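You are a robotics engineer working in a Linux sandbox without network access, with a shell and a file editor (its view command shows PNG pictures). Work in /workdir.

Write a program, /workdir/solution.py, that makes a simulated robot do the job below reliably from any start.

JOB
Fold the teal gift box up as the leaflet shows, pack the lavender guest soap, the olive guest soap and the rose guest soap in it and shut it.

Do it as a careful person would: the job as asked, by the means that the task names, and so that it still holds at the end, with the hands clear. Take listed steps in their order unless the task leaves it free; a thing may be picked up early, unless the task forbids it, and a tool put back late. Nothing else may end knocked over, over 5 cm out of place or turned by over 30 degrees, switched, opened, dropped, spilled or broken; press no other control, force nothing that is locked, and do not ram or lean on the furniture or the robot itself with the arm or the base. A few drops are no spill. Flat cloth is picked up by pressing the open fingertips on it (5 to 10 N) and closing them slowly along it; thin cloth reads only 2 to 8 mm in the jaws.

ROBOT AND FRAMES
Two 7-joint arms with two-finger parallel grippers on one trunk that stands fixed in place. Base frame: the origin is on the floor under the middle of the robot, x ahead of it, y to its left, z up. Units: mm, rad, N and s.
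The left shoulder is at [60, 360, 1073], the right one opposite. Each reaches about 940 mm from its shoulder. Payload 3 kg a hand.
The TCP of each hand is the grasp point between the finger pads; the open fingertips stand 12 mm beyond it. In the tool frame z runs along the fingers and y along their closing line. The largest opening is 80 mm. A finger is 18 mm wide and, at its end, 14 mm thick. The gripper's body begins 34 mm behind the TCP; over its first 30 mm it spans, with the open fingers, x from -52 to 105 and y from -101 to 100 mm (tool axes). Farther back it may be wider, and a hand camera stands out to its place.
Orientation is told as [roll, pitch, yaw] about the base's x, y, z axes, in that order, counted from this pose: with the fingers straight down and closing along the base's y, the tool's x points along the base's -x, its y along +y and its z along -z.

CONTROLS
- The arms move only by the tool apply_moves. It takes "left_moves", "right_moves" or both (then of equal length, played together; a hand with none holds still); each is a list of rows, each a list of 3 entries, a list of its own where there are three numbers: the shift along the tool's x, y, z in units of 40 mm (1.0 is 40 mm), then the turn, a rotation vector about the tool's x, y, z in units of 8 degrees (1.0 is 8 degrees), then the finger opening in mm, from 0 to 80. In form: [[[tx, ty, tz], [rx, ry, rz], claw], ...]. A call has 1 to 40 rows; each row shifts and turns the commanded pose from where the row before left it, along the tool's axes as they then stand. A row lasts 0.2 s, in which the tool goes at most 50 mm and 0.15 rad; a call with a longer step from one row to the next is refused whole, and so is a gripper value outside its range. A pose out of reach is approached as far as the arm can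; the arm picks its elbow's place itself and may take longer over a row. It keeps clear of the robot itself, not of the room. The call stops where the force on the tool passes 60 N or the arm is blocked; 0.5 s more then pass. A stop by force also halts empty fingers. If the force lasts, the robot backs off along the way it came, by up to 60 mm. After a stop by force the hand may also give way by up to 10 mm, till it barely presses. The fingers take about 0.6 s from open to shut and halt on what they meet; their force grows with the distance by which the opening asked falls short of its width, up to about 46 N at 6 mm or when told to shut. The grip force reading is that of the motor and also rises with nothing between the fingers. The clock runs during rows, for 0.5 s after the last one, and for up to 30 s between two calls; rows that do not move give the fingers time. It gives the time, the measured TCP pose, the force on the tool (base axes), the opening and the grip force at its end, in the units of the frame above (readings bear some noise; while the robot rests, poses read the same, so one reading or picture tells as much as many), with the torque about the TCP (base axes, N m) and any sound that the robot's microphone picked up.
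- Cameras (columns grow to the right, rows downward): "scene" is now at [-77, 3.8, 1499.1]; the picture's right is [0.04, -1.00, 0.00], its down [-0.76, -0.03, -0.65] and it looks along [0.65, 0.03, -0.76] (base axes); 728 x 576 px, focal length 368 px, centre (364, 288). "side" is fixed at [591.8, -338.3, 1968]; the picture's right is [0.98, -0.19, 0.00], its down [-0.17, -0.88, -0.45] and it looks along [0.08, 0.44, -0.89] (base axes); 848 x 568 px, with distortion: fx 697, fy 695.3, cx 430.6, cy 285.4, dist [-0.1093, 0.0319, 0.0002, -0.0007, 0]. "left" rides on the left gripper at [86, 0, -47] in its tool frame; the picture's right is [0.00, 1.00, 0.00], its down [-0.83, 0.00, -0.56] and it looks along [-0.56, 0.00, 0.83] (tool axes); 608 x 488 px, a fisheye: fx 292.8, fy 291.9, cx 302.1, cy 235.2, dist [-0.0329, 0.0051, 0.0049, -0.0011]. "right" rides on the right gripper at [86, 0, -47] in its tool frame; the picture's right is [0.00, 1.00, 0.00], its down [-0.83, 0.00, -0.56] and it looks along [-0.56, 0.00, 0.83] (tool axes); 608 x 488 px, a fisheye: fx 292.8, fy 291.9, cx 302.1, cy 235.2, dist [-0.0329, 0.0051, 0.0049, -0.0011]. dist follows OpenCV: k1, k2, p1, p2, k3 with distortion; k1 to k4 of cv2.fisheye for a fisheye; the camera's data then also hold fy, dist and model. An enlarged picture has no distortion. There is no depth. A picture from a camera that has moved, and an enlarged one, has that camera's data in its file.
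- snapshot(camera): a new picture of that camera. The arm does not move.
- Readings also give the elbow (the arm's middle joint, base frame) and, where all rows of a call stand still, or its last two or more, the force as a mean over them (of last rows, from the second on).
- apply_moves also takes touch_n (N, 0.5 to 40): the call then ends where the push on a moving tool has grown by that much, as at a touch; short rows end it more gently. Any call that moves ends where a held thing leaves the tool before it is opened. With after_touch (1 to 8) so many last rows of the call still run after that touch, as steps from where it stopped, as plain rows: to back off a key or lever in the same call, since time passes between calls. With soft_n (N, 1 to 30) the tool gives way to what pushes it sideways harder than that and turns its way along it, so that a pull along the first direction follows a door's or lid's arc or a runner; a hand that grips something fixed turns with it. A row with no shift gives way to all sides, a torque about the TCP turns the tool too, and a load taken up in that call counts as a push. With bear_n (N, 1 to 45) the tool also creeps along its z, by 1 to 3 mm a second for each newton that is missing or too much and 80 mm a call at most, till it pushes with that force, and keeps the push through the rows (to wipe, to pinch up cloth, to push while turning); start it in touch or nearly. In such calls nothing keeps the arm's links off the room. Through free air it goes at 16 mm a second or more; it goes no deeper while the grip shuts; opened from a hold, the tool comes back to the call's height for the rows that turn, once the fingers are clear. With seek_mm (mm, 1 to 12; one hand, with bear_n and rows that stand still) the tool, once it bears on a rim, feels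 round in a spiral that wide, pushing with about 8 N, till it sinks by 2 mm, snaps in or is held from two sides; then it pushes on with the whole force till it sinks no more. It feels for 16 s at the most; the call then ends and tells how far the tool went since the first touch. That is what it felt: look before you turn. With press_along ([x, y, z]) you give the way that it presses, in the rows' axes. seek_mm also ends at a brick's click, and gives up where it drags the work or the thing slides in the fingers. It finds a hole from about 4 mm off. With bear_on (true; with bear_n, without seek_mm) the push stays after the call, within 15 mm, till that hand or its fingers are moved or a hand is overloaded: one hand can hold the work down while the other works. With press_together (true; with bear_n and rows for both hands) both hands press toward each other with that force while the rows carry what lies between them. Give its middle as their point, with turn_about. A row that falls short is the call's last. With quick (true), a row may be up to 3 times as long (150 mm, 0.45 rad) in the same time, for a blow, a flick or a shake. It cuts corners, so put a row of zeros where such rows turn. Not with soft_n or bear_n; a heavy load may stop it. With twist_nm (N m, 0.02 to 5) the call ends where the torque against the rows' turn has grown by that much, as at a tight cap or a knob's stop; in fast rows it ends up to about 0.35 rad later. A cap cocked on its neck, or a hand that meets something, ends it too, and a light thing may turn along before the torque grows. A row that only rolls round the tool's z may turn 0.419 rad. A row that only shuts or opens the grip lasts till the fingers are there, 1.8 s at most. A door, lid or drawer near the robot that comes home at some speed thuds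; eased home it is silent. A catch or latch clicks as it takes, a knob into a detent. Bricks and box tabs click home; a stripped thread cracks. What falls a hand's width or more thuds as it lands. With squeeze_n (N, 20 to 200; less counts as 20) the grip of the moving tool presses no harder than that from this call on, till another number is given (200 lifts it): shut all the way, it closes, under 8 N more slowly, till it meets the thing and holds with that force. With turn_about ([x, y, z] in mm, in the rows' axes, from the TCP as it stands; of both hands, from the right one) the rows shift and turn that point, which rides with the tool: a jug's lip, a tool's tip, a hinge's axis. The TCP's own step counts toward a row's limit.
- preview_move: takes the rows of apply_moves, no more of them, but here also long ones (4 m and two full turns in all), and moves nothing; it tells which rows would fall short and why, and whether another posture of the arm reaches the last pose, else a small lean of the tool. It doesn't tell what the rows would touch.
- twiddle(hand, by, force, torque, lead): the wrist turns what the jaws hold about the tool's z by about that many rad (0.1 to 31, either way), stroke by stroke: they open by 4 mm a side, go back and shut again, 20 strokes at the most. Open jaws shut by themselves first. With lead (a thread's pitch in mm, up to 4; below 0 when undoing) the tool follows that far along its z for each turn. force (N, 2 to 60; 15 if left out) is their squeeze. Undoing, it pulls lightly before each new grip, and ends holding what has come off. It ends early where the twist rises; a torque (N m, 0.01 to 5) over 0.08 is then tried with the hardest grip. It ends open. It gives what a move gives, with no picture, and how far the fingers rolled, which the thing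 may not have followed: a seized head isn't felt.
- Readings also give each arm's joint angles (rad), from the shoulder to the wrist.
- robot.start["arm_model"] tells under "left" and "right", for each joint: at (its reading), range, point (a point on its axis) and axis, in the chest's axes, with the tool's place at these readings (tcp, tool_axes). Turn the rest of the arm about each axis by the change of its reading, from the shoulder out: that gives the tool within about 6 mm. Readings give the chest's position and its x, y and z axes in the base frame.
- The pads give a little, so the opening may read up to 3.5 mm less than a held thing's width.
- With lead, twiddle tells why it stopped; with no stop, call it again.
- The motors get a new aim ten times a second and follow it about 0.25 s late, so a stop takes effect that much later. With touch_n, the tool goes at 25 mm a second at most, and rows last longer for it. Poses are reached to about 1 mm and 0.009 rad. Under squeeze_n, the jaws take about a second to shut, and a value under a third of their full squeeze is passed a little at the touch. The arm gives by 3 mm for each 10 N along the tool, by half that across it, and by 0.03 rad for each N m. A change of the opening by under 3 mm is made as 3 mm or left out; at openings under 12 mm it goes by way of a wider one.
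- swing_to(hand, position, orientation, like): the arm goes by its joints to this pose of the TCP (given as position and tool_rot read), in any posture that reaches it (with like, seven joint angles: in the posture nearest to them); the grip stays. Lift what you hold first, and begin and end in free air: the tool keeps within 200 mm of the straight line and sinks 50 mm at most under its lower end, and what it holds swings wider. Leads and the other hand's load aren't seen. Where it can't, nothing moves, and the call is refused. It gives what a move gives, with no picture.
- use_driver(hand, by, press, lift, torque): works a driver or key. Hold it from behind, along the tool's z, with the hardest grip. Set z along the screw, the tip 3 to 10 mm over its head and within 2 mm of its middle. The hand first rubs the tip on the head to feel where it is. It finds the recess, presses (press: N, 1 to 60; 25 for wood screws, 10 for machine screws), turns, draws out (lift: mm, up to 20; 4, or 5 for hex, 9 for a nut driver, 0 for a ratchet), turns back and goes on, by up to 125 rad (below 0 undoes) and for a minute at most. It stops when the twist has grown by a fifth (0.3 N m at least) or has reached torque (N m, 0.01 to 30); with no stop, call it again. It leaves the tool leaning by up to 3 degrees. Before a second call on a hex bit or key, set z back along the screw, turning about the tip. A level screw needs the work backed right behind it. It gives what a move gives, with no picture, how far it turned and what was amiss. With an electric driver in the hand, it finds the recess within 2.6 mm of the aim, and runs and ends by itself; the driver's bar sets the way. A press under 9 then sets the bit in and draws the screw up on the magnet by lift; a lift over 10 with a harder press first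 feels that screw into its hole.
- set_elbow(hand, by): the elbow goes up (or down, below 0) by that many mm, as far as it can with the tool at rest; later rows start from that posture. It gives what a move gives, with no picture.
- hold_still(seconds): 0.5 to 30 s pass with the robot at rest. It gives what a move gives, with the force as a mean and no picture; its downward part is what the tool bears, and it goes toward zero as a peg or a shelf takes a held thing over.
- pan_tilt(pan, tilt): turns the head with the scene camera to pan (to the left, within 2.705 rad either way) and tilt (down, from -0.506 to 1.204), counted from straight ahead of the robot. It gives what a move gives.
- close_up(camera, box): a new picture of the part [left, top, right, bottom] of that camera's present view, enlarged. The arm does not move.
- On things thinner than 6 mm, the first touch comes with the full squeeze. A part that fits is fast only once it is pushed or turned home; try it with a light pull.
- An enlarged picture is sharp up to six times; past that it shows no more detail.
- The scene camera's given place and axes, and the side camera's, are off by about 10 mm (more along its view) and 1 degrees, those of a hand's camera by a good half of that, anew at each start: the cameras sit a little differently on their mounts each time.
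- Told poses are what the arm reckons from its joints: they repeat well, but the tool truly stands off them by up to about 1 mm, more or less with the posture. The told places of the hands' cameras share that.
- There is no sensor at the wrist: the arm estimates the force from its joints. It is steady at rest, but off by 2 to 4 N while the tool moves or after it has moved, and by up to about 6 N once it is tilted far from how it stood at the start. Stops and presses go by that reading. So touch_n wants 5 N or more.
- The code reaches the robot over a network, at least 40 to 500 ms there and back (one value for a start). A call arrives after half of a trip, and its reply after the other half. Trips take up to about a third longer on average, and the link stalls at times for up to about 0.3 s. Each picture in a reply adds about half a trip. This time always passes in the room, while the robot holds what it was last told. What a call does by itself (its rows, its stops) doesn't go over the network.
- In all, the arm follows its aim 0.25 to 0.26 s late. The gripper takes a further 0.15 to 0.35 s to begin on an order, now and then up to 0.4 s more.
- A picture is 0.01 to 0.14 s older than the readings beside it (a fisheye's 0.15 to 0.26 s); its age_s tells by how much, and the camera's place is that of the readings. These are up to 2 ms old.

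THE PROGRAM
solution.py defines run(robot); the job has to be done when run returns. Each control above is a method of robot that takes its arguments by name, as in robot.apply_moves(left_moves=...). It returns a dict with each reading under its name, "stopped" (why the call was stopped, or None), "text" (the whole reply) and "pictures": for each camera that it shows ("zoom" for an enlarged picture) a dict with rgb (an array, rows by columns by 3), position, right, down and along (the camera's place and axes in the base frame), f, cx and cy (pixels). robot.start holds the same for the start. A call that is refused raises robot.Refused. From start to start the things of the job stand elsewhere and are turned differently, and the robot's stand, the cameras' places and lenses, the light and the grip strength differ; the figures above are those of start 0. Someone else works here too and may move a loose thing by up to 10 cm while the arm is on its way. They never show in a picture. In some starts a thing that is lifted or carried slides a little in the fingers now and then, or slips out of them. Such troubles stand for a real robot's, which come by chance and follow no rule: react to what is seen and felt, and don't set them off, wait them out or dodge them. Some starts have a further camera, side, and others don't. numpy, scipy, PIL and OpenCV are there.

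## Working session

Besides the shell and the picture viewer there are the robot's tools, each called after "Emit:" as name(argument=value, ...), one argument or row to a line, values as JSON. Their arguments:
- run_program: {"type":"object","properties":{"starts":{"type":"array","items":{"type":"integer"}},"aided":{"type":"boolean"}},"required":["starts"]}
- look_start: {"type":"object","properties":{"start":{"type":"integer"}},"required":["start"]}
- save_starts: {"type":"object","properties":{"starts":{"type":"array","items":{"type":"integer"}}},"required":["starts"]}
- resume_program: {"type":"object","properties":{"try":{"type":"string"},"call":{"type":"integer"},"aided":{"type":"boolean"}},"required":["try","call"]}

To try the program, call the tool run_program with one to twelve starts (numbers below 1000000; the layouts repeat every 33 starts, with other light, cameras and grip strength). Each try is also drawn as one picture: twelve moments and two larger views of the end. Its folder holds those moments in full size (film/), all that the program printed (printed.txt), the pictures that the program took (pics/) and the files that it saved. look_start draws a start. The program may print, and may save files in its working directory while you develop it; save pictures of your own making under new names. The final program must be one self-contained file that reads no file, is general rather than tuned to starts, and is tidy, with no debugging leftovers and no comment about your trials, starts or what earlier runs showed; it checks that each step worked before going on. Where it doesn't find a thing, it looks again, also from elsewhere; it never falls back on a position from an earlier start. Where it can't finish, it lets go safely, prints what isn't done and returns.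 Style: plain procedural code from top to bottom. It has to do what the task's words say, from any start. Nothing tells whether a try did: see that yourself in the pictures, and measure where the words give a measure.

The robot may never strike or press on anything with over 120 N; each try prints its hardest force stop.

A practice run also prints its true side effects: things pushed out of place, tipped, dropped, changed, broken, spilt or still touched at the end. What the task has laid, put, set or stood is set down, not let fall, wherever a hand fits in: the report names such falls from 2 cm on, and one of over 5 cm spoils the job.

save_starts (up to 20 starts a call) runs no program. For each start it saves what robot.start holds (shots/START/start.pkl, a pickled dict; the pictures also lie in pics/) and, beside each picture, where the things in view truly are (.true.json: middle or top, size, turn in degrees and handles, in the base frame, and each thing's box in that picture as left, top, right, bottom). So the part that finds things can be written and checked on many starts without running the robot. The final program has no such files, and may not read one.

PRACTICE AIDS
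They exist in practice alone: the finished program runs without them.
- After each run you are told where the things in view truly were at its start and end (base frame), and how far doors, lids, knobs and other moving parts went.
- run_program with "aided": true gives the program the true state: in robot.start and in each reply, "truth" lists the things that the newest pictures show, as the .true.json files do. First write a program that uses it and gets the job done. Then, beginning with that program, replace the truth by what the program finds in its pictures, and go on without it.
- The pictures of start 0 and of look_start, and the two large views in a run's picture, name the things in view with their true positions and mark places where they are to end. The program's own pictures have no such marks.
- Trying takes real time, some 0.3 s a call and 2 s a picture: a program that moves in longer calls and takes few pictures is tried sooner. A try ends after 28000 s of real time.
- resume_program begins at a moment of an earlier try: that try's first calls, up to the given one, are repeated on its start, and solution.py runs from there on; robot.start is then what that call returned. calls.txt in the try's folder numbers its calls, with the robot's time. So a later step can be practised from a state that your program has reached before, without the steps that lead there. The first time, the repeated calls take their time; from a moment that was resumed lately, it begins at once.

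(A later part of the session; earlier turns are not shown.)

```bash
cd /workdir && cat src/p6_lid.py src/p8_run.py src/tail.py
```

```text
# ---------------------------------------------------------------- back wall, wings and flap

SHUT = {"back wall": 90, "lid": 90, "flap": 90}
SHUT_SIZE = (197.4, 127.7, 52.4)
TUCKED_IN = 25  # with the flap behind the front wall, the lid stands out of the box's outline by less than this


def on_front_wall(heading, opening, height=30):
    return spot((0, FRONT, height), attitude(heading), opening, within=tray_frame())


def take_tray(heading):
    """Takes the box by its front wall."""
    travel("left", on_front_wall(heading, 40, 70))
    go("left", on_front_wall(heading, 40), step=8, touch_n=8)
    if not 6 < grip("left", 0) < 14:
        raise Stuck("the fingers did not get the front wall")


def carry_tray(heading, goal):
    """Slides, turns and tips the box that the left hand holds."""
    changes = {key: value - S.box[key] for key, value in goal.items()}
    most_in_a_row = {"x": 15, "y": 15, "yaw": 4, "back wall": 4, "tipped": 0.04}
    rows = int(max(abs(change) / most_in_a_row[key] for key, change in changes.items())) + 1
    states, path = [], []
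    for left_to_go in np.linspace(1, 0, rows + 1)[1:]:
        S.box.update({key: goal[key] - left_to_go * change for key, change in changes.items()})
        states.append(dict(S.box))
        path.append(on_front_wall(heading, 0))
    if not move("left", *path) or S.read["left_gripper_width"] < 6:
        S.box.update(states[np.argmin([length(pose[:3, 3] - tool("left")[:3, 3]) for pose, _ in path])])
        S.unchecked["tipped"] = 1
        raise Stuck("the box was not carried all the way")


def leave_tray(heading):
    grip("left", 40)
    go("left", on_front_wall(heading, 40, 75), step=12)
    look()


def bring_tray(needs):
    """Brings the box to a place that suits the next stage of the work."""
    x, y, yaw = best_place(needs)
    turn = wrap(yaw - S.box["yaw"])
    heading = min((0, 180), key=lambda h: abs(wrap(wrist_turn("left", on_front_wall(h, 0)[0]) + turn / 2)))
    take_tray(heading)
    if needs["tipped"]:
        S.box["back wall"] = BACK_BEND
    carry_tray(heading, {"x": x, "y": y, "yaw": S.box["yaw"] + turn, "tipped": needs["tipped"]})
    leave_tray(heading)


def fold_back_wall():
    """Tips the tray up against the back wall, which the table holds, and sets it back on its floor."""
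    take_tray(180)
    S.unchecked["back wall"] = BACK_BEND
    carry_tray(180, {"tipped": 1, "back wall": 92})
    wait(3)
    carry_tray(180, {"tipped": 0, "back wall": BACK_BEND})
    leave_tray(180)
    if S.box["back wall"] < BACK_BEND - 12:
        raise Stuck("the back wall did not stay folded")


def fold_wing(hand):
    side = side_of(hand)
    name = "left wing" if side < 0 else "right wing"
    hold_down(other(hand), 67, 196, 12, 20)
    fold_panel(hand, name, (side * 92, 189, 0), 90 - 90 * side, 40, (90, 90), 0, 170, 5)


def fold_flap():
    """Leaves the flap short of square, so that it will press against the front wall and hold the lid shut."""
    hold_down("left", 12, 148, 8, 36, 30)
    heading = 90 - 90 * side_of("right")
    fold_panel("right", "flap", (side_of("right") * 60, 222.7, 0), 90, 40, (heading, heading), 8, 120, 1)


def firm_tabs():
    """Presses the inner wall down, which carrying the box by it draws up a little."""
    press_on("left", (0, FRONT, RIM), attitude(180), 0, 30)
    look()


def tuck_flap():
    """The left hand pushes the lid over while the right one first holds the box and then bends the flap in."""
    def along(angle):
        return np.array([0, cos(angle), sin(angle)])

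    def behind_lid(angle, shift=(0, 0, 0)):
        opening, lean = np.interp(angle, [70, 110], [0, 80]), np.interp(angle, [163, 178], [38, 25])
        point = BACK_CREASE + np.interp(angle, [40, 75], [155, 128]) * along(angle)
        if angle > 90:
            point = LID_CREASE + 80 * along(angle)
        return spot(point + CARD / 2 * along(angle - 90) + shift, attitude(180, (0, lean)), opening,
                    (0, -opening / 2 - FINGER_THICKNESS, TIP[2]))

    def on_flap(lid, flap, gap=CARD / 2):
        point = LID_CREASE + 113 * along(lid) + 21 * along(lid + flap) + gap * along(lid + flap - 90)
        return spot(point, axes, 50, corner)

    axes, corner = attitude(270, (0, -33)), (-FINGER_HALF_WIDTH, 0, TIP[2])
    press_on("right", (0, FRONT - 0.5, RIM), axes, 50, 15, corner)
    first = min(S.box["back wall"] - 9, 80)
    travel("left", behind_lid(first, (0, 15, 0)))
    go("left", *[behind_lid(angle) for angle in np.linspace(first, 90, 20)], touch_n=15)
    go("left", *[behind_lid(angle) for angle in range(94, 130, 5)], touch_n=15)
    move("right", shifted("right", (0, -8, 9)))
    S.aim["right"] = tool("right")
    go("right", shifted("right", (0, -38, 12)), step=12)
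    go("left", *[behind_lid(angle) for angle in range(134, 151, 4)], touch_n=15)
    go("right", on_flap(150, 60, 45), on_flap(150, 60, 6), step=8)
    angles = [*np.linspace((150, 60), (152, 112), 12), *np.linspace((153, 112), (163, 112), 8)]
    play({"left": [behind_lid(lid) for lid, _ in angles], "right": [on_flap(*both) for both in angles]})
    go("right", shifted("right", (0, -60, 30)), step=20)
    park("right")
    move("left", *[behind_lid(angle) for angle in range(166, 179, 3)], touch_n=15)
    wait(6)
    go("left", shifted("left", (0, 15, 25)), shifted("left", (0, 130, 35)), step=8)


def lid_excess():
    """Finds the box as if it were shut, and gives how far its card stands out of that outline."""
    rise("left", 200)
    wait(3)
    park(*HANDS)
    block = {**S.box, "z": S.box["z"] + RIM / 2, "size": SHUT_SIZE}
    view = close_up(np.vstack(block_faces(block)), 60)
    size = scale(view, middle_of(block))
    slit = np.ones((2 * int(5 / size) + 1,) * 2)  # covers the lettering and the dark gap round the lid
    field = cv2.morphologyEx(box_field(view), cv2.MORPH_CLOSE, slit)
    if fit(view, field, partial(block_faces, block), place_unknowns(block), 30) < 0.4:
        return np.inf
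    inside = silhouette(view, block_faces(block)) > 0
    parts = cv2.connectedComponents(broad_parts(field > 0, 5) | inside)[1]
    excess = distance_from(inside, size)[parts == parts[inside].max()].max()
    if excess < TUCKED_IN:
        S.box.update(SHUT, x=block["x"], y=block["y"], yaw=block["yaw"])
    return excess


def shut_lid():
    S.unchecked.update(SHUT)
    if S.box["back wall"] + S.box["lid"] < 160:
        tuck_flap()
    excess = lid_excess()
    for force in (15, 18, 21):
        if excess > TUCKED_IN:
            break
        travel("left", spot((0, -35, RIM + 45), attitude(90), 60))
        move("left", spot((0, -35, RIM + 1), attitude(90), 60), step=4, touch_n=force)
        wait(4)
        excess = lid_excess()
        if excess < 3:
            return
    raise Stuck("the lid did not stay shut")




# ---------------------------------------------------------------- the job

def let_go():
    """Opens the hands where they are and draws them back."""
    for hand in sorted(HANDS, key=lambda hand: length(S.read[hand + "_ft_force"])):
        S.aim[hand] = tool(hand)
        width = S.read[hand + "_gripper_width"]
        if width > S.opening[hand] + 30:
            move(hand, shifted(hand, -where(hand)[2] * UP), step=4, touch_n=8)
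        if width > S.opening[hand] + 2:
            grip(hand, min(80, width + 20))
        if where(hand)[2] < 170:
            move(hand, (tool(hand) @ frame((0, 0, -45)), S.opening[hand]), step=10)
            grip(hand, 80)
            rise(hand, 120)


def attempt(step, *arguments):
    """Does a step, and where that fails lets go, looks at the box again and starts the step anew."""
    for tries_left in (3, 2, 1, 0):
        try:
            if tries_left < 3 and step is not survey:
                look()
            return step(*arguments)
        except (Stuck, S.robot.Refused) as trouble:
            print(f"{step.__name__}: {trouble}")
            let_go()
            if tries_left == 0:
                raise


def run(robot):
    S.robot, S.read, S.arm_model = robot, robot.start, robot.start["arm_model"]
    S.clicks, S.unchecked, S.edge_error, S.soaps, S.settled = 0, {}, {}, {}, set()
    S.opening, S.height_error = dict.fromkeys(HANDS, 80), dict.fromkeys(HANDS, 0)
    S.aim = {hand: tool(hand) for hand in HANDS}
    S.box = dict.fromkeys([*PANELS, "x", "y", "yaw", "tipped"], 0.0)
    S.box["z"] = min(tool(hand)[2, 3] for hand in HANDS) - 240
    steps = [("finding the flat box", survey), ("finding the soaps", map_soaps),
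             ("bringing the box within reach", place_blank)]
    steps += [(f"folding the {hand} side", fold_side, hand) for hand in HANDS]
    steps += [(f"folding the {hand} ears", fold_ears, hand) for hand in HANDS]
    steps += [("rolling the front wall", roll_front), ("turning the box", bring_tray, FOR_LID),
              ("folding the back wall", fold_back_wall), ("laying the lid on the table", bring_tray, FOR_WINGS)]
    steps += [("folding a wing", fold_wing, hand) for hand in HANDS]
    steps += [("folding the flap", fold_flap), ("standing the box on its floor", bring_tray, FOR_LID),
              ("firming the tabs", firm_tabs)]
    steps += [(f"packing the {name} soap", pack_soap, name) for name in SOAPS]
    steps += [("checking that all soaps are in", check_soaps), ("shutting the lid", shut_lid)]
    for number, (_, *step) in enumerate(steps):
        try:
            attempt(*step)
        except (Stuck, robot.Refused):
            print("Not done:", ", ".join(words for words, *_ in steps[number:]))
            return
    print("The box is folded, packed and shut.")


import sys as _sys, time as _time, pickle as _pickle, traceback as _tb
np.set_printoptions(suppress=True,precision=1,linewidth=200)
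ABBR={"left side":"LS","right side":"RS","left front ear":"LFE","right front ear":"RFE","left back ear":"LBE","right back ear":"RBE","front wall":"FW","wall top":"WT","inner wall":"IW","back wall":"BW","lid":"LID","left lid wing":"LW","right lid wing":"RW","lid flap":"FL"}
TR={}; SHOWN={}
def log(*a):
    with open('log.txt','a') as f: print(*a,file=f)
class Spy:
    def __init__(s,r): s.r=r; s.start=r.start; s.Refused=r.Refused; s.n=0; s.t=0
    def __getattr__(s,name):
        def call(**kw):
            fs=[f.name for f in _tb.extract_stack()][:-1]; fs=fs[len(fs)-fs[::-1].index('run'):]
            try: r=getattr(s.r,name)(**kw)
            except s.Refused as e: log('## REFUSED',s.n,name,e); raise
            s.n+=1; s.t=r.get('clock',s.t)
            for t in r.get('truth') or []: TR[t['name'].replace('teal gift box','box')]=t
            now={a:round(TR['box '+k]['now']) for k,a in ABBR.items() if 'box '+k in TR}
            for k,t in TR.items():
                if k=='box' or 'soap' in k or 'towel' in k: now[k[:4]]=(*[round(v) for v in t['centre']],round(t.get('yaw') or 0),round(t.get('tilt',0)))
            ch=[k for k in now if k not in SHOWN or np.abs(np.subtract(now[k],SHOWN[k])).max()>(k not in('WT','IW'))]; SHOWN.update({k:now[k] for k in ch})
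            o=[f'{s.n} t{s.t:.0f}','/'.join(f for f in fs if f not in('play','move','go','<genexpr>','<listcomp>','attempt','stage','_run'))[-40:]]
            if 'left_position' in r and hasattr(S,'box'):
                S.read=r
                for h in HANDS:
                    if h+'_moves' in kw: o+=[h[0].upper(),where(h),'F',np.round(ground_frame()[:3,:3].T@r[h+'_ft_force']).astype(int),f"g{r[h+'_gripper_width']:.1f}"]
            if r.get('stopped'): o+=['touch' if 'as much as was asked' in r['stopped'] else 'STOP:'+r['stopped'][26:150]]
            o+=['SHORT:'+l.split('can: ')[-1][:110] for l in r['text'].split('\n') if 'out of reach' in l]
            if name=='swing_to': o+=['swing',kw['hand'],np.array(r[kw['hand']+'_joint angles'])]
            if r.get('heard'): o+=['HEARD',r['heard']]
            with open('text.txt','a') as f: print(s.n,[l for l in r['text'].split('\n') if not l.startswith(('left_','right_','chest','head','clock')) or 'joint a' in l or 'elbow' in l],file=f)
            log(*o,*[f'{k}={now[k]}'.replace(' ','') for k in ch]); return r
        return call
def cmp(tag):
    if 'box' not in TR: return log('##',tag,S.robot.n,box_place(),' '.join(f"{a}={S.box[k.replace('lid ','')]:.0f}" for k,a in ABBR.items()))
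    T=TR['box']; c=carried(tray_frame(),[0,0,1.5])
    log('##',tag,S.robot.n,f't{S.robot.t:.0f}',np.round(box_place()),'err',np.array([*(c-T['centre']),wrap(S.box['yaw']-T['yaw'])]),' '.join(f"{a}={S.box[k.replace('lid ','')]:.0f}/{TR['box '+k]['now']:.0f}" for k,a in ABBR.items() if 'box '+k in TR and (k.replace('lid ','') in S.unchecked or abs(S.box[k.replace('lid ','')]-TR['box '+k]['now'])>8)))
_rc=read_creases; _lk=look; LQ=[]
def read_creases(view,panels):
    q=_rc(view,panels); LQ.append((q,view)); return q
def look():
    LQ.clear(); un=dict(S.unchecked)
    try: _lk()
    finally:
        view=LQ[-1][1]; u2,S.unchecked=S.unchecked,un; cmp('look '+'/'.join(f'{max(a for a,_ in LQ[k:k+2]):.2f}' for k in range(0,min(16,len(LQ)),2))+(f" tip{S.box['tipped']:.0f}" if S.box['tipped'] else '')); S.unchecked=u2
        im=view.rgb.astype(np.uint8); _pickle.dump((SimpleNamespace(**{**vars(view),'rgb':im}),dict(S.box),S.mount,TR),open(f'look{S.robot.n:03d}.pkl','wb'))
        for f in box_faces(): cv2.polylines(im,[np.round(project(view,f)).astype(np.int32)],True,(255,255,0))
        cv2.imwrite(f'look{S.robot.n:03d}.jpg',im[...,::-1])
def keep(): _pickle.dump({k:(SimpleNamespace(**{**vars(v),'rgb':v.rgb.astype(np.uint8)}) if k=='scene' else v) for k,v in vars(S).items() if k not in('robot','read')},open(f'state{S.robot.n:03d}.pkl','wb'))
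_ss=spot_soap
def spot_soap(view,name):
    r=_ss(view,name); t=TR.get(name+' guest soap')
    if not r: log('## soap',name,view.camera,'none')
    if r:
        log('## soap',name,view.camera,np.round([r[k] for k in 'xyz']),r['size'][1],*(['err',np.array([r[k] for k in 'xyz'])-t['centre'],round(wrap(r['yaw']-t['yaw'],180),1)] if t else []))
    if 1:
        im=view.rgb.astype(np.uint8); _pickle.dump((SimpleNamespace(**{**vars(view),'rgb':im}),dict(S.box),S.mount,TR),open(f'soap{S.robot.n:03d}.pkl','wb'))
    return r
_at=attempt; FIRST=0; LAST=99; NSTEP=[0]
def attempt(step,*a):
    NSTEP[0]+=1
    if NSTEP[0]==FIRST: vars(S).update(STATE); S.scene=snapshot('scene'); wait(0.5)
    if not FIRST<=NSTEP[0]<=LAST: return
    _at(step,*a); keep(); log('## done',NSTEP[0],step.__name__,S.robot.n,f't{S.robot.t:.0f}')
_print=print
def print(*a,**k):
    if not k: log('## PRINT',*a)
    _print(*a,**k)
_run=run; N0=0
def run(robot):
    spy=Spy(robot); spy.n=N0; spy.start={'arm_model':None,**spy.start}; _run(spy)
```

```bash
cd /workdir && grep -n "hand=" runs/080_start25/log.txt | cut -c1-220; echo; grep -n "hand=" runs/080_start31/log.txt | cut -c1-220; echo; grep -n "PRINT" runs/080_*/log.txt; ls runs/080_start25 | head -30
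```

```text
1:1 t2 survey L [392.8 293.  240.8] F [0 1 1] g80.0 LS=0 LFE=0 LBE=0 FW=0 WT=0 IW=0 LID=0 LW=0 FL=0 box=(676,58,736,2,0) lave=(627,-171,755,-170,0) oliv=(635,-243,755,-173,0) rose=(643,-314,755,-176,0) hand=(513,-522,116
618:545 t1174 shut_lid/lid_excess/park/swing swing left [-1.9  1.   2.   2.5 -0.9  1.3  0.7] hand=(488,-534,1168,0,0)

1:1 t2 survey L [385.2 260.5 241.1] F [2 1 0] g80.0 LS=0 RS=0 LFE=0 RFE=0 LBE=0 FW=0 WT=0 IW=0 BW=0 box=(480,136,746,-99,0) lave=(604,-171,765,110,0) oliv=(535,-192,765,107,0) rose=(466,-213,765,104,0) hand=(527,-481,117
527:465 t916 shut_lid/lid_excess/rise L [ -0.5 159.5 200.3] F [ 2  0 -2] g78.6 hand=(522,-485,1177,0,0)

runs/080_start25/log.txt:632:## PRINT The box is folded, packed and shut.
runs/080_start27/log.txt:496:## PRINT pack_soap: the fingers did not get the olive soap
runs/080_start27/log.txt:611:## PRINT The box is folded, packed and shut.
runs/080_start29/log.txt:652:## PRINT The box is folded, packed and shut.
runs/080_start31/log.txt:544:## PRINT The box is folded, packed and shut.
runs/080_start684/log.txt:615:## PRINT The box is folded, packed and shut.
calls.txt
film
film.png
log.txt
look048.jpg
look048.pkl
look059.jpg
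look059.pkl
look070.jpg
look070.pkl
look081.jpg
look081.pkl
look092.jpg
look092.pkl
look103.jpg
look103.pkl
look114.jpg
look114.pkl
look125.jpg
look125.pkl
look136.jpg
look136.pkl
look170.jpg
look170.pkl
look195.jpg
look195.pkl
look227.jpg
look227.pkl
look259.jpg
look259.pkl
```

```bash
cd /workdir && awk '/## done 7 /,/## done 11 /' runs/080_start684/log.txt | cut -c1-200; echo ....; awk '/## done 14 /,/## done 16 /' runs/080_start684/log.txt | cut -c1-200;  echo ....; awk '/## done 20 /,0' runs/080_start684/log.txt | cut -c1-200
```

```text
## done 7 fold_ears 245 t539
246 t544 roll_front/hold_down/press_on/travel L [-181.   -23.8  221.9] F [-1  0  1] g80.0
247 t546 ll_front/hold_down/press_on/travel/swing swing left [-1.1  0.8  1.2  2.3 -0.9  0.7 -0.7]
248 t549 roll_front/hold_down/press_on/travel L [-8.1 97.8 14.7] F [0 0 0] g80.0
249 t552 roll_front/hold_down/press_on/touch_down L [-8.4 98.4  5.3] F [1 0 1] g80.0 touch
250 t554 roll_front/hold_down/press_on/bear L [-8.4 98.7  4.6] F [-4 -4 25] g79.7
251 t556 roll_front/lift_edge/come_down/travel R [ 290.8 -223.9  252.5] F [ 1  0 -2] g0.0
252 t558 l_front/lift_edge/come_down/travel/swing swing right [ 0.1  0.4  0.9  2.2 -0.4  0.7 -0.4]
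253 t560 roll_front/lift_edge/come_down/travel R [  53.5 -183.6    8.5] F [ 0 -1  0] g0.0
254 t563 roll_front/lift_edge/come_down R [  53.9 -182.4   -4.4] F [ 1 -1  0] g0.0 RFE=70
255 t564 roll_front/lift_edge/come_down R [  51.8 -184.4    2.6] F [ 0 -1 -1] g0.0 RFE=68
256 t566 roll_front/lift_edge/bear R [  52.7 -177.3    2.1] F [  3 -12   2] g0.0 RFE=76
257 t571 roll_front/lift_edge R [  52.9 -148.2   52.1] F [ 1 -6  2] g0.0 RFE=67 WT=47 IW=15
258 t572 roll_front/lift_edge R [  52.9 -189.2   31. ] F [0 1 0] g0.0 WT=20 IW=2
259 t576 roll_front R [  65.7 -210.9    4.7] F [-1 -1  0] g44.2
260 t581 roll_front R [  66.1 -155.6   48.2] F [ 1 -4  2] g43.7 FW=9 WT=59 IW=14
261 t586 roll_front R [ 65.6 -48.3  50.4] F [-1 -4  1] g36.2 LS=76 RS=77 RFE=120 FW=95 IW=7
262 t588 roll_front R [ 64.4 -48.2  54.5] F [ 0 -4  5] g36.3 touch LS=78 RS=79 RFE=114 IW=8
263 t590 roll_front R [ 65.7 -47.6  49.9] F [-4 -3  6] g36.6 LS=80 WT=62
264 t592 roll_front R [ 64.5 -48.3  54.2] F [-3 -4  5] g36.2 touch RS=82 RFE=107 FW=92 IW=10
265 t593 roll_front R [ 66.4 -47.4  49.7] F [-5 -4  6] g36.5 LS=82 RFE=105 WT=64
266 t595 roll_front R [ 65.9 -47.   51.7] F [ 1 -2  3] g36.3 touch LS=84 RS=84 RFE=100 WT=59 IW=26
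267 t597 roll_front R [ 65.6 -48.9  50.2] F [ 0 -4  4] g36.6 RFE=95 FW=89 WT=58 IW=22
268 t599 roll_front R [ 65.5 -43.9  33.5] F [ 0 -3 10] g36.5 RFE=93 FW=91 WT=47 IW=81
269 t601 roll_front R [ 65.4 -48.8  20.8] F [ 1 -2 14] g27.5 LS=86 RS=86 RFE=91 WT=51 IW=99
270 t603 roll_front/rise L [-7.7 97.  11. ] F [0 0 0] g80.0 STOP:nd): the held thing left the tool; the commanded pose is now the measured one FW=88 WT=57 IW=98
271 t604 roll_front/rise L [ -7.5  96.6 100.1] F [1 0 0] g80.0 LFE=89 RFE=89 WT=58
272 t606 roll_front R [ 65.4 -49.6  13.7] F [ 0 -2 -1] g27.0 LFE=91 RFE=91 FW=90 WT=59 IW=100 box=(508,210,750,-79,0)
273 t608 roll_front R [ 66.6 -58.1  15.3] F [ 0 -2 -2] g9.0 RS=88 WT=62 IW=118 box=(508,209,757,-79,5)
274 t610 roll_front R [ 65.8 -58.1  15.2] F [ 1 -1 -1] g9.0 LS=88 box=(507,210,751,-79,0)
275 t610 roll_front/press_on/travel/rise L [ -7.6  96.6 107.6] F [0 1 0] g80.0
276 t613 roll_front/press_on/travel L [-42.  -57.8  66.1] F [-1  0  1] g0.0 WT=61
277 t615 roll_front/press_on/touch_down L [-42.1 -57.6  56.2] F [-1  0  2] g0.0 touch
278 t617 roll_front/press_on/bear L [-41.8 -57.3  55.3] F [-5 -3 28] g0.0 WT=62
279 t619 roll_front/grip R [ 65.8 -58.   13.3] F [ 0  1 -4] g9.1 WT=63 IW=117
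280 t621 roll_front R [ 65.8 -57.9  13. ] F [-1 -1 -2] g9.1 WT=68 IW=112
281 t622 roll_front R [ 66.  -58.1  12.3] F [ 1 -5  7] g9.3 WT=72 IW=108
282 t625 roll_front R [ 65.7 -58.   11.5] F [ 0 -4 10] g9.4 WT=76 IW=104
283 t626 roll_front R [ 65.5 -57.7  10.7] F [ 3 -4 11] g9.4 HEARD click, click WT=80 IW=100
284 t628 roll_front/grip R [ 65.9 -57.3  10.9] F [ 1 -1 -1] g30.4 WT=83 IW=96
285 t630 roll_front/rise R [ 65.4 -58.7  93.9] F [ 0  1 -2] g30.4 WT=84 IW=95
286 t632 roll_front/look/look/match_box/park/rise L [-42.  -57.7  63.9] F [-1  0  0] g0.0
287 t633 roll_front/look/look/match_box/park/rise L [-42.1 -57.8 128.1] F [-1  1  1] g0.0
288 t634 roll_front/look/look/match_box/park/rise R [ 65.6 -58.8 127.1] F [ 0 -1 -2] g30.4
289 t637 oll_front/look/look/match_box/park/swing swing left [-2.2  1.1  2.1  2.8 -0.9  1.3  0.6]
290 t639 ll_front/look/look/match_box/park/travel L [-294.1 -103.   299.8] F [1 1 0] g0.0
291 t641 oll_front/look/look/match_box/park/swing swing right [ 0.6 -0.3  0.   2.6  0.   0.9  0.6]
292 t644 ll_front/look/look/match_box/park/travel R [ 450.4 -250.4  350.6] F [-2  0 -1] g30.4
293 t644 ook/look/match_box/box_close_up/close_up
## look 0.96/0.95 293 t644 [507. 209. -79.] err [-0.4 -0.8  0.  -0. ] LS=72/89 RS=73/89 LFE=75/90 RFE=75/90 FW=90/89 WT=90/84 IW=90/95
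## done 8 roll_front 293 t644
294 t648 bring_tray/take_tray/travel L [-176.8  -85.   220.1] F [0 1 1] g40.0
295 t650 bring_tray/take_tray/travel/swing swing left [-1.3  0.7  1.5  2.6 -1.1  0.8 -0.3]
296 t651 bring_tray/take_tray/travel L [  0.2 -58.   70. ] F [0 0 2] g40.0
297 t654 bring_tray/take_tray L [  0.3 -57.5  29.9] F [ 0 -1  2] g40.0
298 t655 bring_tray/take_tray/grip L [  0.1 -57.6  29.8] F [ 1 -1  2] g9.4 IW=96
299 t660 bring_tray/carry_tray L [ -0.7 -58.5  29.6] F [-3 -1  6] g9.4 IW=97 box=(559,110,750,0,0)
300 t662 bring_tray/leave_tray/grip L [ -0.4 -58.2  29.6] F [ 0 -1  1] g39.5 WT=82
301 t664 bring_tray/leave_tray L [  0.3 -57.8  74.7] F [-1 -1  0] g39.5
302 t665 leave_tray/look/look/match_box/park/rise L [  0.8 -57.8 120.4] F [1 0 0] g39.5
303 t668 eave_tray/look/look/match_box/park/swing swing left [-1.8  1.   2.   2.6 -0.9  1.2  0.8]
304 t670 ave_tray/look/look/match_box/park/travel L [-210.6  369.6  300.2] F [0 0 1] g39.5
305 t670 ook/look/match_box/box_close_up/close_up
## look 1.00/1.00 305 t670 [560. 111.   0.] err [ 1.1 -0.5  0.   0.3] 
## done 9 bring_tray 305 t670
306 t673 fold_back_wall/take_tray/travel L [-125.8  200.2  220.1] F [-1  1  2] g39.5
307 t676 fold_back_wall/take_tray/travel/swing swing left [-0.6  0.7  1.2  2.1 -0.9  0.9  1.1]
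308 t678 fold_back_wall/take_tray/travel L [ -0.1 -58.   70.5] F [0 0 1] g39.5
309 t680 fold_back_wall/take_tray L [ -0.1 -58.4  29.7] F [-1  0  1] g39.5
310 t681 fold_back_wall/take_tray/grip L [  0.1 -58.4  29.8] F [0 0 1] g9.4 IW=98
311 t687 fold_back_wall/carry_tray L [ -0.6  95.5 121.1] F [3 1 3] g9.4 LBE=90 RBE=90 WT=80 IW=100 BW=90 box=(558,177,811,0,91)
312 t691 fold_back_wall/wait
313 t697 fold_back_wall/carry_tray L [  0.  -58.3  30.8] F [-2  1  7] g9.4 LBE=86 RBE=87 WT=78 IW=102 BW=41 box=(558,111,750,1,0)
314 t699 fold_back_wall/leave_tray/grip L [ -0.  -58.3  30.8] F [-1  0  2] g40.3 WT=77
315 t701 fold_back_wall/leave_tray L [ -0.4 -58.1  73.4] F [-1  0  0] g40.3
316 t703 leave_tray/look/look/match_box/park/rise L [ -0.9 -57.3 208.2] F [0 1 1] g40.3
317 t707 eave_tray/look/look/match_box/park/swing swing left [-1.8  1.   2.1  2.6 -0.9  1.3  0.8]
318 t710 ave_tray/look/look/match_box/park/travel L [-209.1  369.9  299.5] F [-1  0  0] g40.3
319 t710 ook/look/match_box/box_close_up/close_up
## look 1.00/1.00 319 t710 [558. 111.   1.] err [ 0.3  0.4  0.  -0.4] WT=90/77 IW=90/102 BW=41/41
## done 10 fold_back_wall 319 t710
320 t713 bring_tray/take_tray/travel L [-122.3  198.9  252.5] F [0 0 1] g40.3
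321 t718 bring_tray/take_tray/travel/swing swing left [-0.8  0.7  1.4  2.1 -0.8  1.1 -2.1]
322 t720 bring_tray/take_tray/travel L [ -0.2 -59.5  69.6] F [0 1 1] g40.3
323 t723 bring_tray/take_tray L [ -0.2 -57.4  30.6] F [0 1 1] g40.3
324 t724 bring_tray/take_tray/grip L [ -0.1 -57.1  30.4] F [0 0 1] g9.4 IW=104 box=(558,113,750,1,0)
325 t730 bring_tray/carry_tray L [  1.1  -6.3 102.5] F [1 2 2] g9.3 WT=76 box=(641,209,790,100,41)
326 t731 bring_tray/leave_tray/grip L [  0.9  -6.4 102.5] F [0 1 1] g40.3 WT=75
327 t733 bring_tray/leave_tray L [  0.5  22.6 136.3] F [0 1 0] g40.3
328 t734 leave_tray/look/look/match_box/park/rise L [ -0.   22.1 191.9] F [0 0 0] g40.3
329 t738 eave_tray/look/look/match_box/park/swing swing left [-1.9  1.   2.   2.5 -0.9  1.3  0.7]
330 t740 ave_tray/look/look/match_box/park/travel L [319.8 258.9 299.5] F [0 0 0] g40.3
331 t740 ook/look/match_box/box_close_up/close_up
## look 1.00/1.00 tip1 331 t740 [657. 212. 100.] err [-0.3 -0.   0.7  0.1] WT=90/75 IW=90/104
## done 11 bring_tray 331 t740
....
## done 14 fold_flap 405 t917
406 t920 bring_tray/take_tray/travel L [190.3 164.  246.6] F [1 1 1] g40.0
407 t923 bring_tray/take_tray/travel/swing swing left [-1.1  0.7  1.4  2.4 -1.9  0.8  0.2]
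408 t924 bring_tray/take_tray/travel L [ -0.7  20.3 132.6] F [-1  2  2] g40.0
409 t926 bring_tray/take_tray L [  0.1  -7.5 102.9] F [0 2 1] g40.0
410 t928 bring_tray/take_tray/grip L [  0.7  -9.  104.5] F [ 0 -1  5] g9.4 IW=106
411 t934 bring_tray/carry_tray L [  2.1 -57.6  32.4] F [4 2 7] g9.0 WT=73 IW=107 box=(560,112,751,1,1)
412 t936 bring_tray/leave_tray/grip L [  1.8 -58.   32.4] F [0 1 0] g39.8 WT=72 IW=106
413 t937 bring_tray/leave_tray L [ -1.7 -57.4  71.7] F [-1  0  0] g39.8
414 t940 leave_tray/look/look/match_box/park/rise L [ -1.4 -58.2 218.8] F [0 0 0] g39.8
415 t944 eave_tray/look/look/match_box/park/swing swing left [-1.8  1.   2.1  2.6 -0.9  1.3  0.8]
416 t947 ave_tray/look/look/match_box/park/travel L [-210.5  370.3  300. ] F [-1 -1  1] g39.8
417 t947 ook/look/match_box/box_close_up/close_up
## look 1.00/1.00 417 t947 [560. 112.  -0.] err [-0.2  1.   0.  -1. ] WT=90/72 IW=90/106
## done 15 bring_tray 417 t947
418 t950 firm_tabs/press_on/travel L [-126.4  198.   255.6] F [0 0 1] g0.0
419 t953 firm_tabs/press_on/travel/swing swing left [-0.8  0.7  1.4  2.1 -0.8  1.   1. ]
420 t955 firm_tabs/press_on/travel L [  0.3 -58.4  62.6] F [0 0 2] g0.0
421 t958 firm_tabs/press_on/touch_down L [  0.7 -57.7  53.7] F [-1  0  2] g0.0 touch
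422 t960 firm_tabs/press_on/bear L [  0.8 -61.   52. ] F [-6  3 30] g0.0 WT=86 IW=93 box=(560,111,753,1,4)
423 t961 firm_tabs/look/look/match_box/park/rise L [  0.2 -58.4  58.9] F [-1  1 -1] g0.0 WT=87 IW=92 BW=39 box=(560,111,750,1,0)
424 t963 firm_tabs/look/look/match_box/park/rise L [ -0.3 -57.8 212.5] F [0 0 0] g0.0
425 t966 firm_tabs/look/look/match_box/park/swing swing left [-1.8  1.   2.1  2.6 -0.9  1.3  0.8]
426 t968 irm_tabs/look/look/match_box/park/travel L [-209.5  368.3  299.9] F [ 0 -1  1] g0.0
427 t968 ook/look/match_box/box_close_up/close_up
## look 0.98/0.99 427 t968 [560. 112.  -0.] err [ 0.1  1.   0.  -1.1] 
## done 16 firm_tabs 427 t968
....
## done 20 check_soaps 505 t1096
506 t1103 shut_lid/tuck_flap/press_on/travel R [-129.8 -263.8  284.8] F [-1  0 -2] g50.2
507 t1107 shut_lid/tuck_flap/press_on/travel/swing swing right [-0.3  0.4  1.   2.2  0.4  0.4 -1.4]
508 t1109 shut_lid/tuck_flap/press_on/travel R [ -0.5 -65.4  57.7] F [ 0 -1 -2] g50.2
509 t1111 shut_lid/tuck_flap/press_on/touch_down R [ -0.6 -65.3  49.5] F [0 1 1] g50.2 touch
510 t1113 shut_lid/tuck_flap/press_on/bear R [ -0.4 -65.1  49.1] F [-4 -1 14] g50.6
511 t1115 shut_lid/tuck_flap/travel L [-125.9  313.3  254.4] F [-1  0  2] g0.0
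512 t1117 shut_lid/tuck_flap/travel/swing swing left [-1.6  0.7  1.5  2.4 -0.1  0.8 -0.1]
513 t1119 shut_lid/tuck_flap/travel L [  0.7 224.6  65.9] F [ 1  1 -1] g0.0
514 t1126 shut_lid/tuck_flap L [ -0.1  89.6 109.2] F [1 3 0] g39.8 RBE=89 BW=87 LID=5
515 t1128 shut_lid/tuck_flap L [ 0.8 54.  80.3] F [1 3 1] g77.8 LBE=90 WT=86 IW=93 BW=90 LID=38
516 t1129 shut_lid/tuck_flap R [ -0.5 -73.1  50.6] F [-1  2 -1] g50.2
517 t1131 shut_lid/tuck_flap R [  -0.7 -111.1   63.2] F [-1  1  0] g50.2
518 t1133 shut_lid/tuck_flap L [ 0.1 35.2 58.1] F [0 4 1] g77.8 LID=61
519 t1136 shut_lid/tuck_flap R [  0.6 -65.3  95.2] F [-1  1 -3] g50.2
520 t1141 shut_lid/tuck_flap L [ 1.  31.7 44.6] F [ 2 13 10] g78.7 R [  0.4 -54.5  57.1] F [-1 -4  0] g50.2 BW=86 LID=79 FL=105
521 t1143 shut_lid/tuck_flap R [  -0.2 -112.5   87. ] F [-1  0 -2] g50.2 BW=89 LID=76 FL=97
522 t1145 shut_lid/tuck_flap/park/rise R [   0.2 -113.2  208.7] F [ 0  2 -1] g50.2 rose=(519,118,762,-90,0)
523 t1148 shut_lid/tuck_flap/park/swing swing right [ 0.5 -0.4  0.   2.5  0.   1.   0.5] box=(560,109,750,1,0)
524 t1150 shut_lid/tuck_flap/park/travel R [-214.9 -391.4  349.1] F [-2  1  0] g50.2 lave=(601,116,762,-90,0)
525 t1152 shut_lid/tuck_flap L [-0.2 29.  32.8] F [0 5 5] g77.8 LID=91 FL=89
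526 t1159 shut_lid/tuck_flap/wait RS=90
527 t1164 shut_lid/tuck_flap L [ -0.4 158.9  65.6] F [ 1 -1  0] g77.8 LS=90
528 t1166 shut_lid/lid_excess/rise L [ -0.8 158.9 199.3] F [0 1 0] g77.8
529 t1170 shut_lid/lid_excess/wait
530 t1170 shut_lid/lid_excess/park/rise L [ -0.7 159.  208.1] F [0 1 0] g77.8
531 t1174 shut_lid/lid_excess/park/swing swing left [-2.1  1.   2.1  2.6 -0.9  1.3  0.6]
532 t1175 shut_lid/lid_excess/park/travel L [-211.2  367.9  299.6] F [-1 -1  0] g77.8
533 t1175 shut_lid/lid_excess/close_up
534 t1178 shut_lid/travel L [-123.9  212.   220.4] F [-1  1  1] g59.8
535 t1181 shut_lid/travel/swing swing left [-0.7  0.8  1.2  2.2 -0.9  0.9 -0.5]
536 t1183 shut_lid/travel L [  0.1 -34.9  95.9] F [0 0 1] g59.8
537 t1186 shut_lid L [ -0.7 -34.2  52.2] F [0 0 1] g59.8
538 t1190 shut_lid/wait
539 t1193 shut_lid/lid_excess/rise L [ -1.1 -34.4 200.3] F [0 0 0] g59.8
540 t1197 shut_lid/lid_excess/wait
541 t1200 shut_lid/lid_excess/park/swing swing left [-1.9  1.   2.1  2.6 -0.9  1.3  0.8]
542 t1202 shut_lid/lid_excess/park/travel L [-206.4  375.7  297.9] F [ 0 -1  2] g59.8
543 t1202 shut_lid/lid_excess/close_up
## done 21 shut_lid 543 t1202
## PRINT The box is folded, packed and shut.
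```

```bash
cd /workdir && ls runs/079_start684 runs/079_start684/film; ls runs/079_start684/pics | tail -20; cat runs/079_start684/printed.txt; tail -60 runs/079_start684/calls.txt | cut -c1-220
```

```text
runs/079_start684:
calls.txt
film
film.png
pics
printed.txt
solution.py

runs/079_start684/film:
00_0s.png
01_43s.png
02_92s.png
03_142s.png
04_198s.png
05_316s.png
06_437s.png
07_671s.png
08_790s.png
09_928s.png
10_1142s.png
11_1267s.png
561_zoom.json
561_zoom.png
562_zoom.json
562_zoom.png
591_zoom.json
591_zoom.png
592_zoom.json
592_zoom.png
604_zoom.json
604_zoom.png
615_zoom.json
615_zoom.png
616_zoom.json
616_zoom.png
617_scene.json
617_scene.png
618_zoom.json
618_zoom.png
619_zoom.json
619_zoom.png
shut_lid: the lid did not stay shut
shut_lid: the right hand came down on something
shut_lid: the right hand came down on something
shut_lid: the right hand came down on something
Not done: shutting the lid
509 1119.1 s apply_moves
510 1121.8 s apply_moves
511 1123.7 s apply_moves
512 1125.1 s apply_moves
513 1127.4 s swing_to
514 1129.2 s apply_moves
515 1136.1 s apply_moves
516 1138.9 s apply_moves
517 1139.9 s apply_moves
518 1141.5 s apply_moves
519 1143.5 s apply_moves
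520 1147.1 s apply_moves
521 1151.8 s apply_moves
522 1154.2 s apply_moves
523 1156.5 s apply_moves
524 1159.9 s swing_to
525 1162.0 s apply_moves
526 1163.4 s apply_moves
527 1170.2 s hold_still
528 1174.8 s apply_moves
529 1176.8 s apply_moves
530 1180.5 s hold_still
531 1181.5 s apply_moves
532 1183.6 s swing_to
533 1185.3 s apply_moves
534 1185.6 s close_up
535 1186.0 s close_up
536 1190.4 s apply_moves
537 1193.8 s swing_to
538 1195.8 s apply_moves
539 1197.3 s apply_moves
540 1199.1 s apply_moves
541 1200.4 s apply_moves
542 1201.6 s apply_moves
543 1203.6 s apply_moves
544 1207.0 s swing_to
545 1209.0 s apply_moves
546 1209.2 s close_up
547 1213.0 s apply_moves
548 1216.4 s swing_to
549 1218.4 s apply_moves
550 1219.9 s apply_moves
551 1221.7 s apply_moves
552 1223.1 s apply_moves
553 1224.3 s apply_moves
554 1226.3 s apply_moves
555 1229.7 s swing_to
556 1231.6 s apply_moves
557 1231.9 s close_up
558 1234.4 s close_up
559 1240.3 s snapshot
560 1241.7 s close_up
561 1248.4 s close_up
562 1255.3 s apply_moves
563 1258.8 s swing_to
564 1260.8 s apply_moves
565 1262.3 s apply_moves
566 1264.0 s apply_moves
567 1265.4 s apply_moves
568 1266.5 s apply_moves
```

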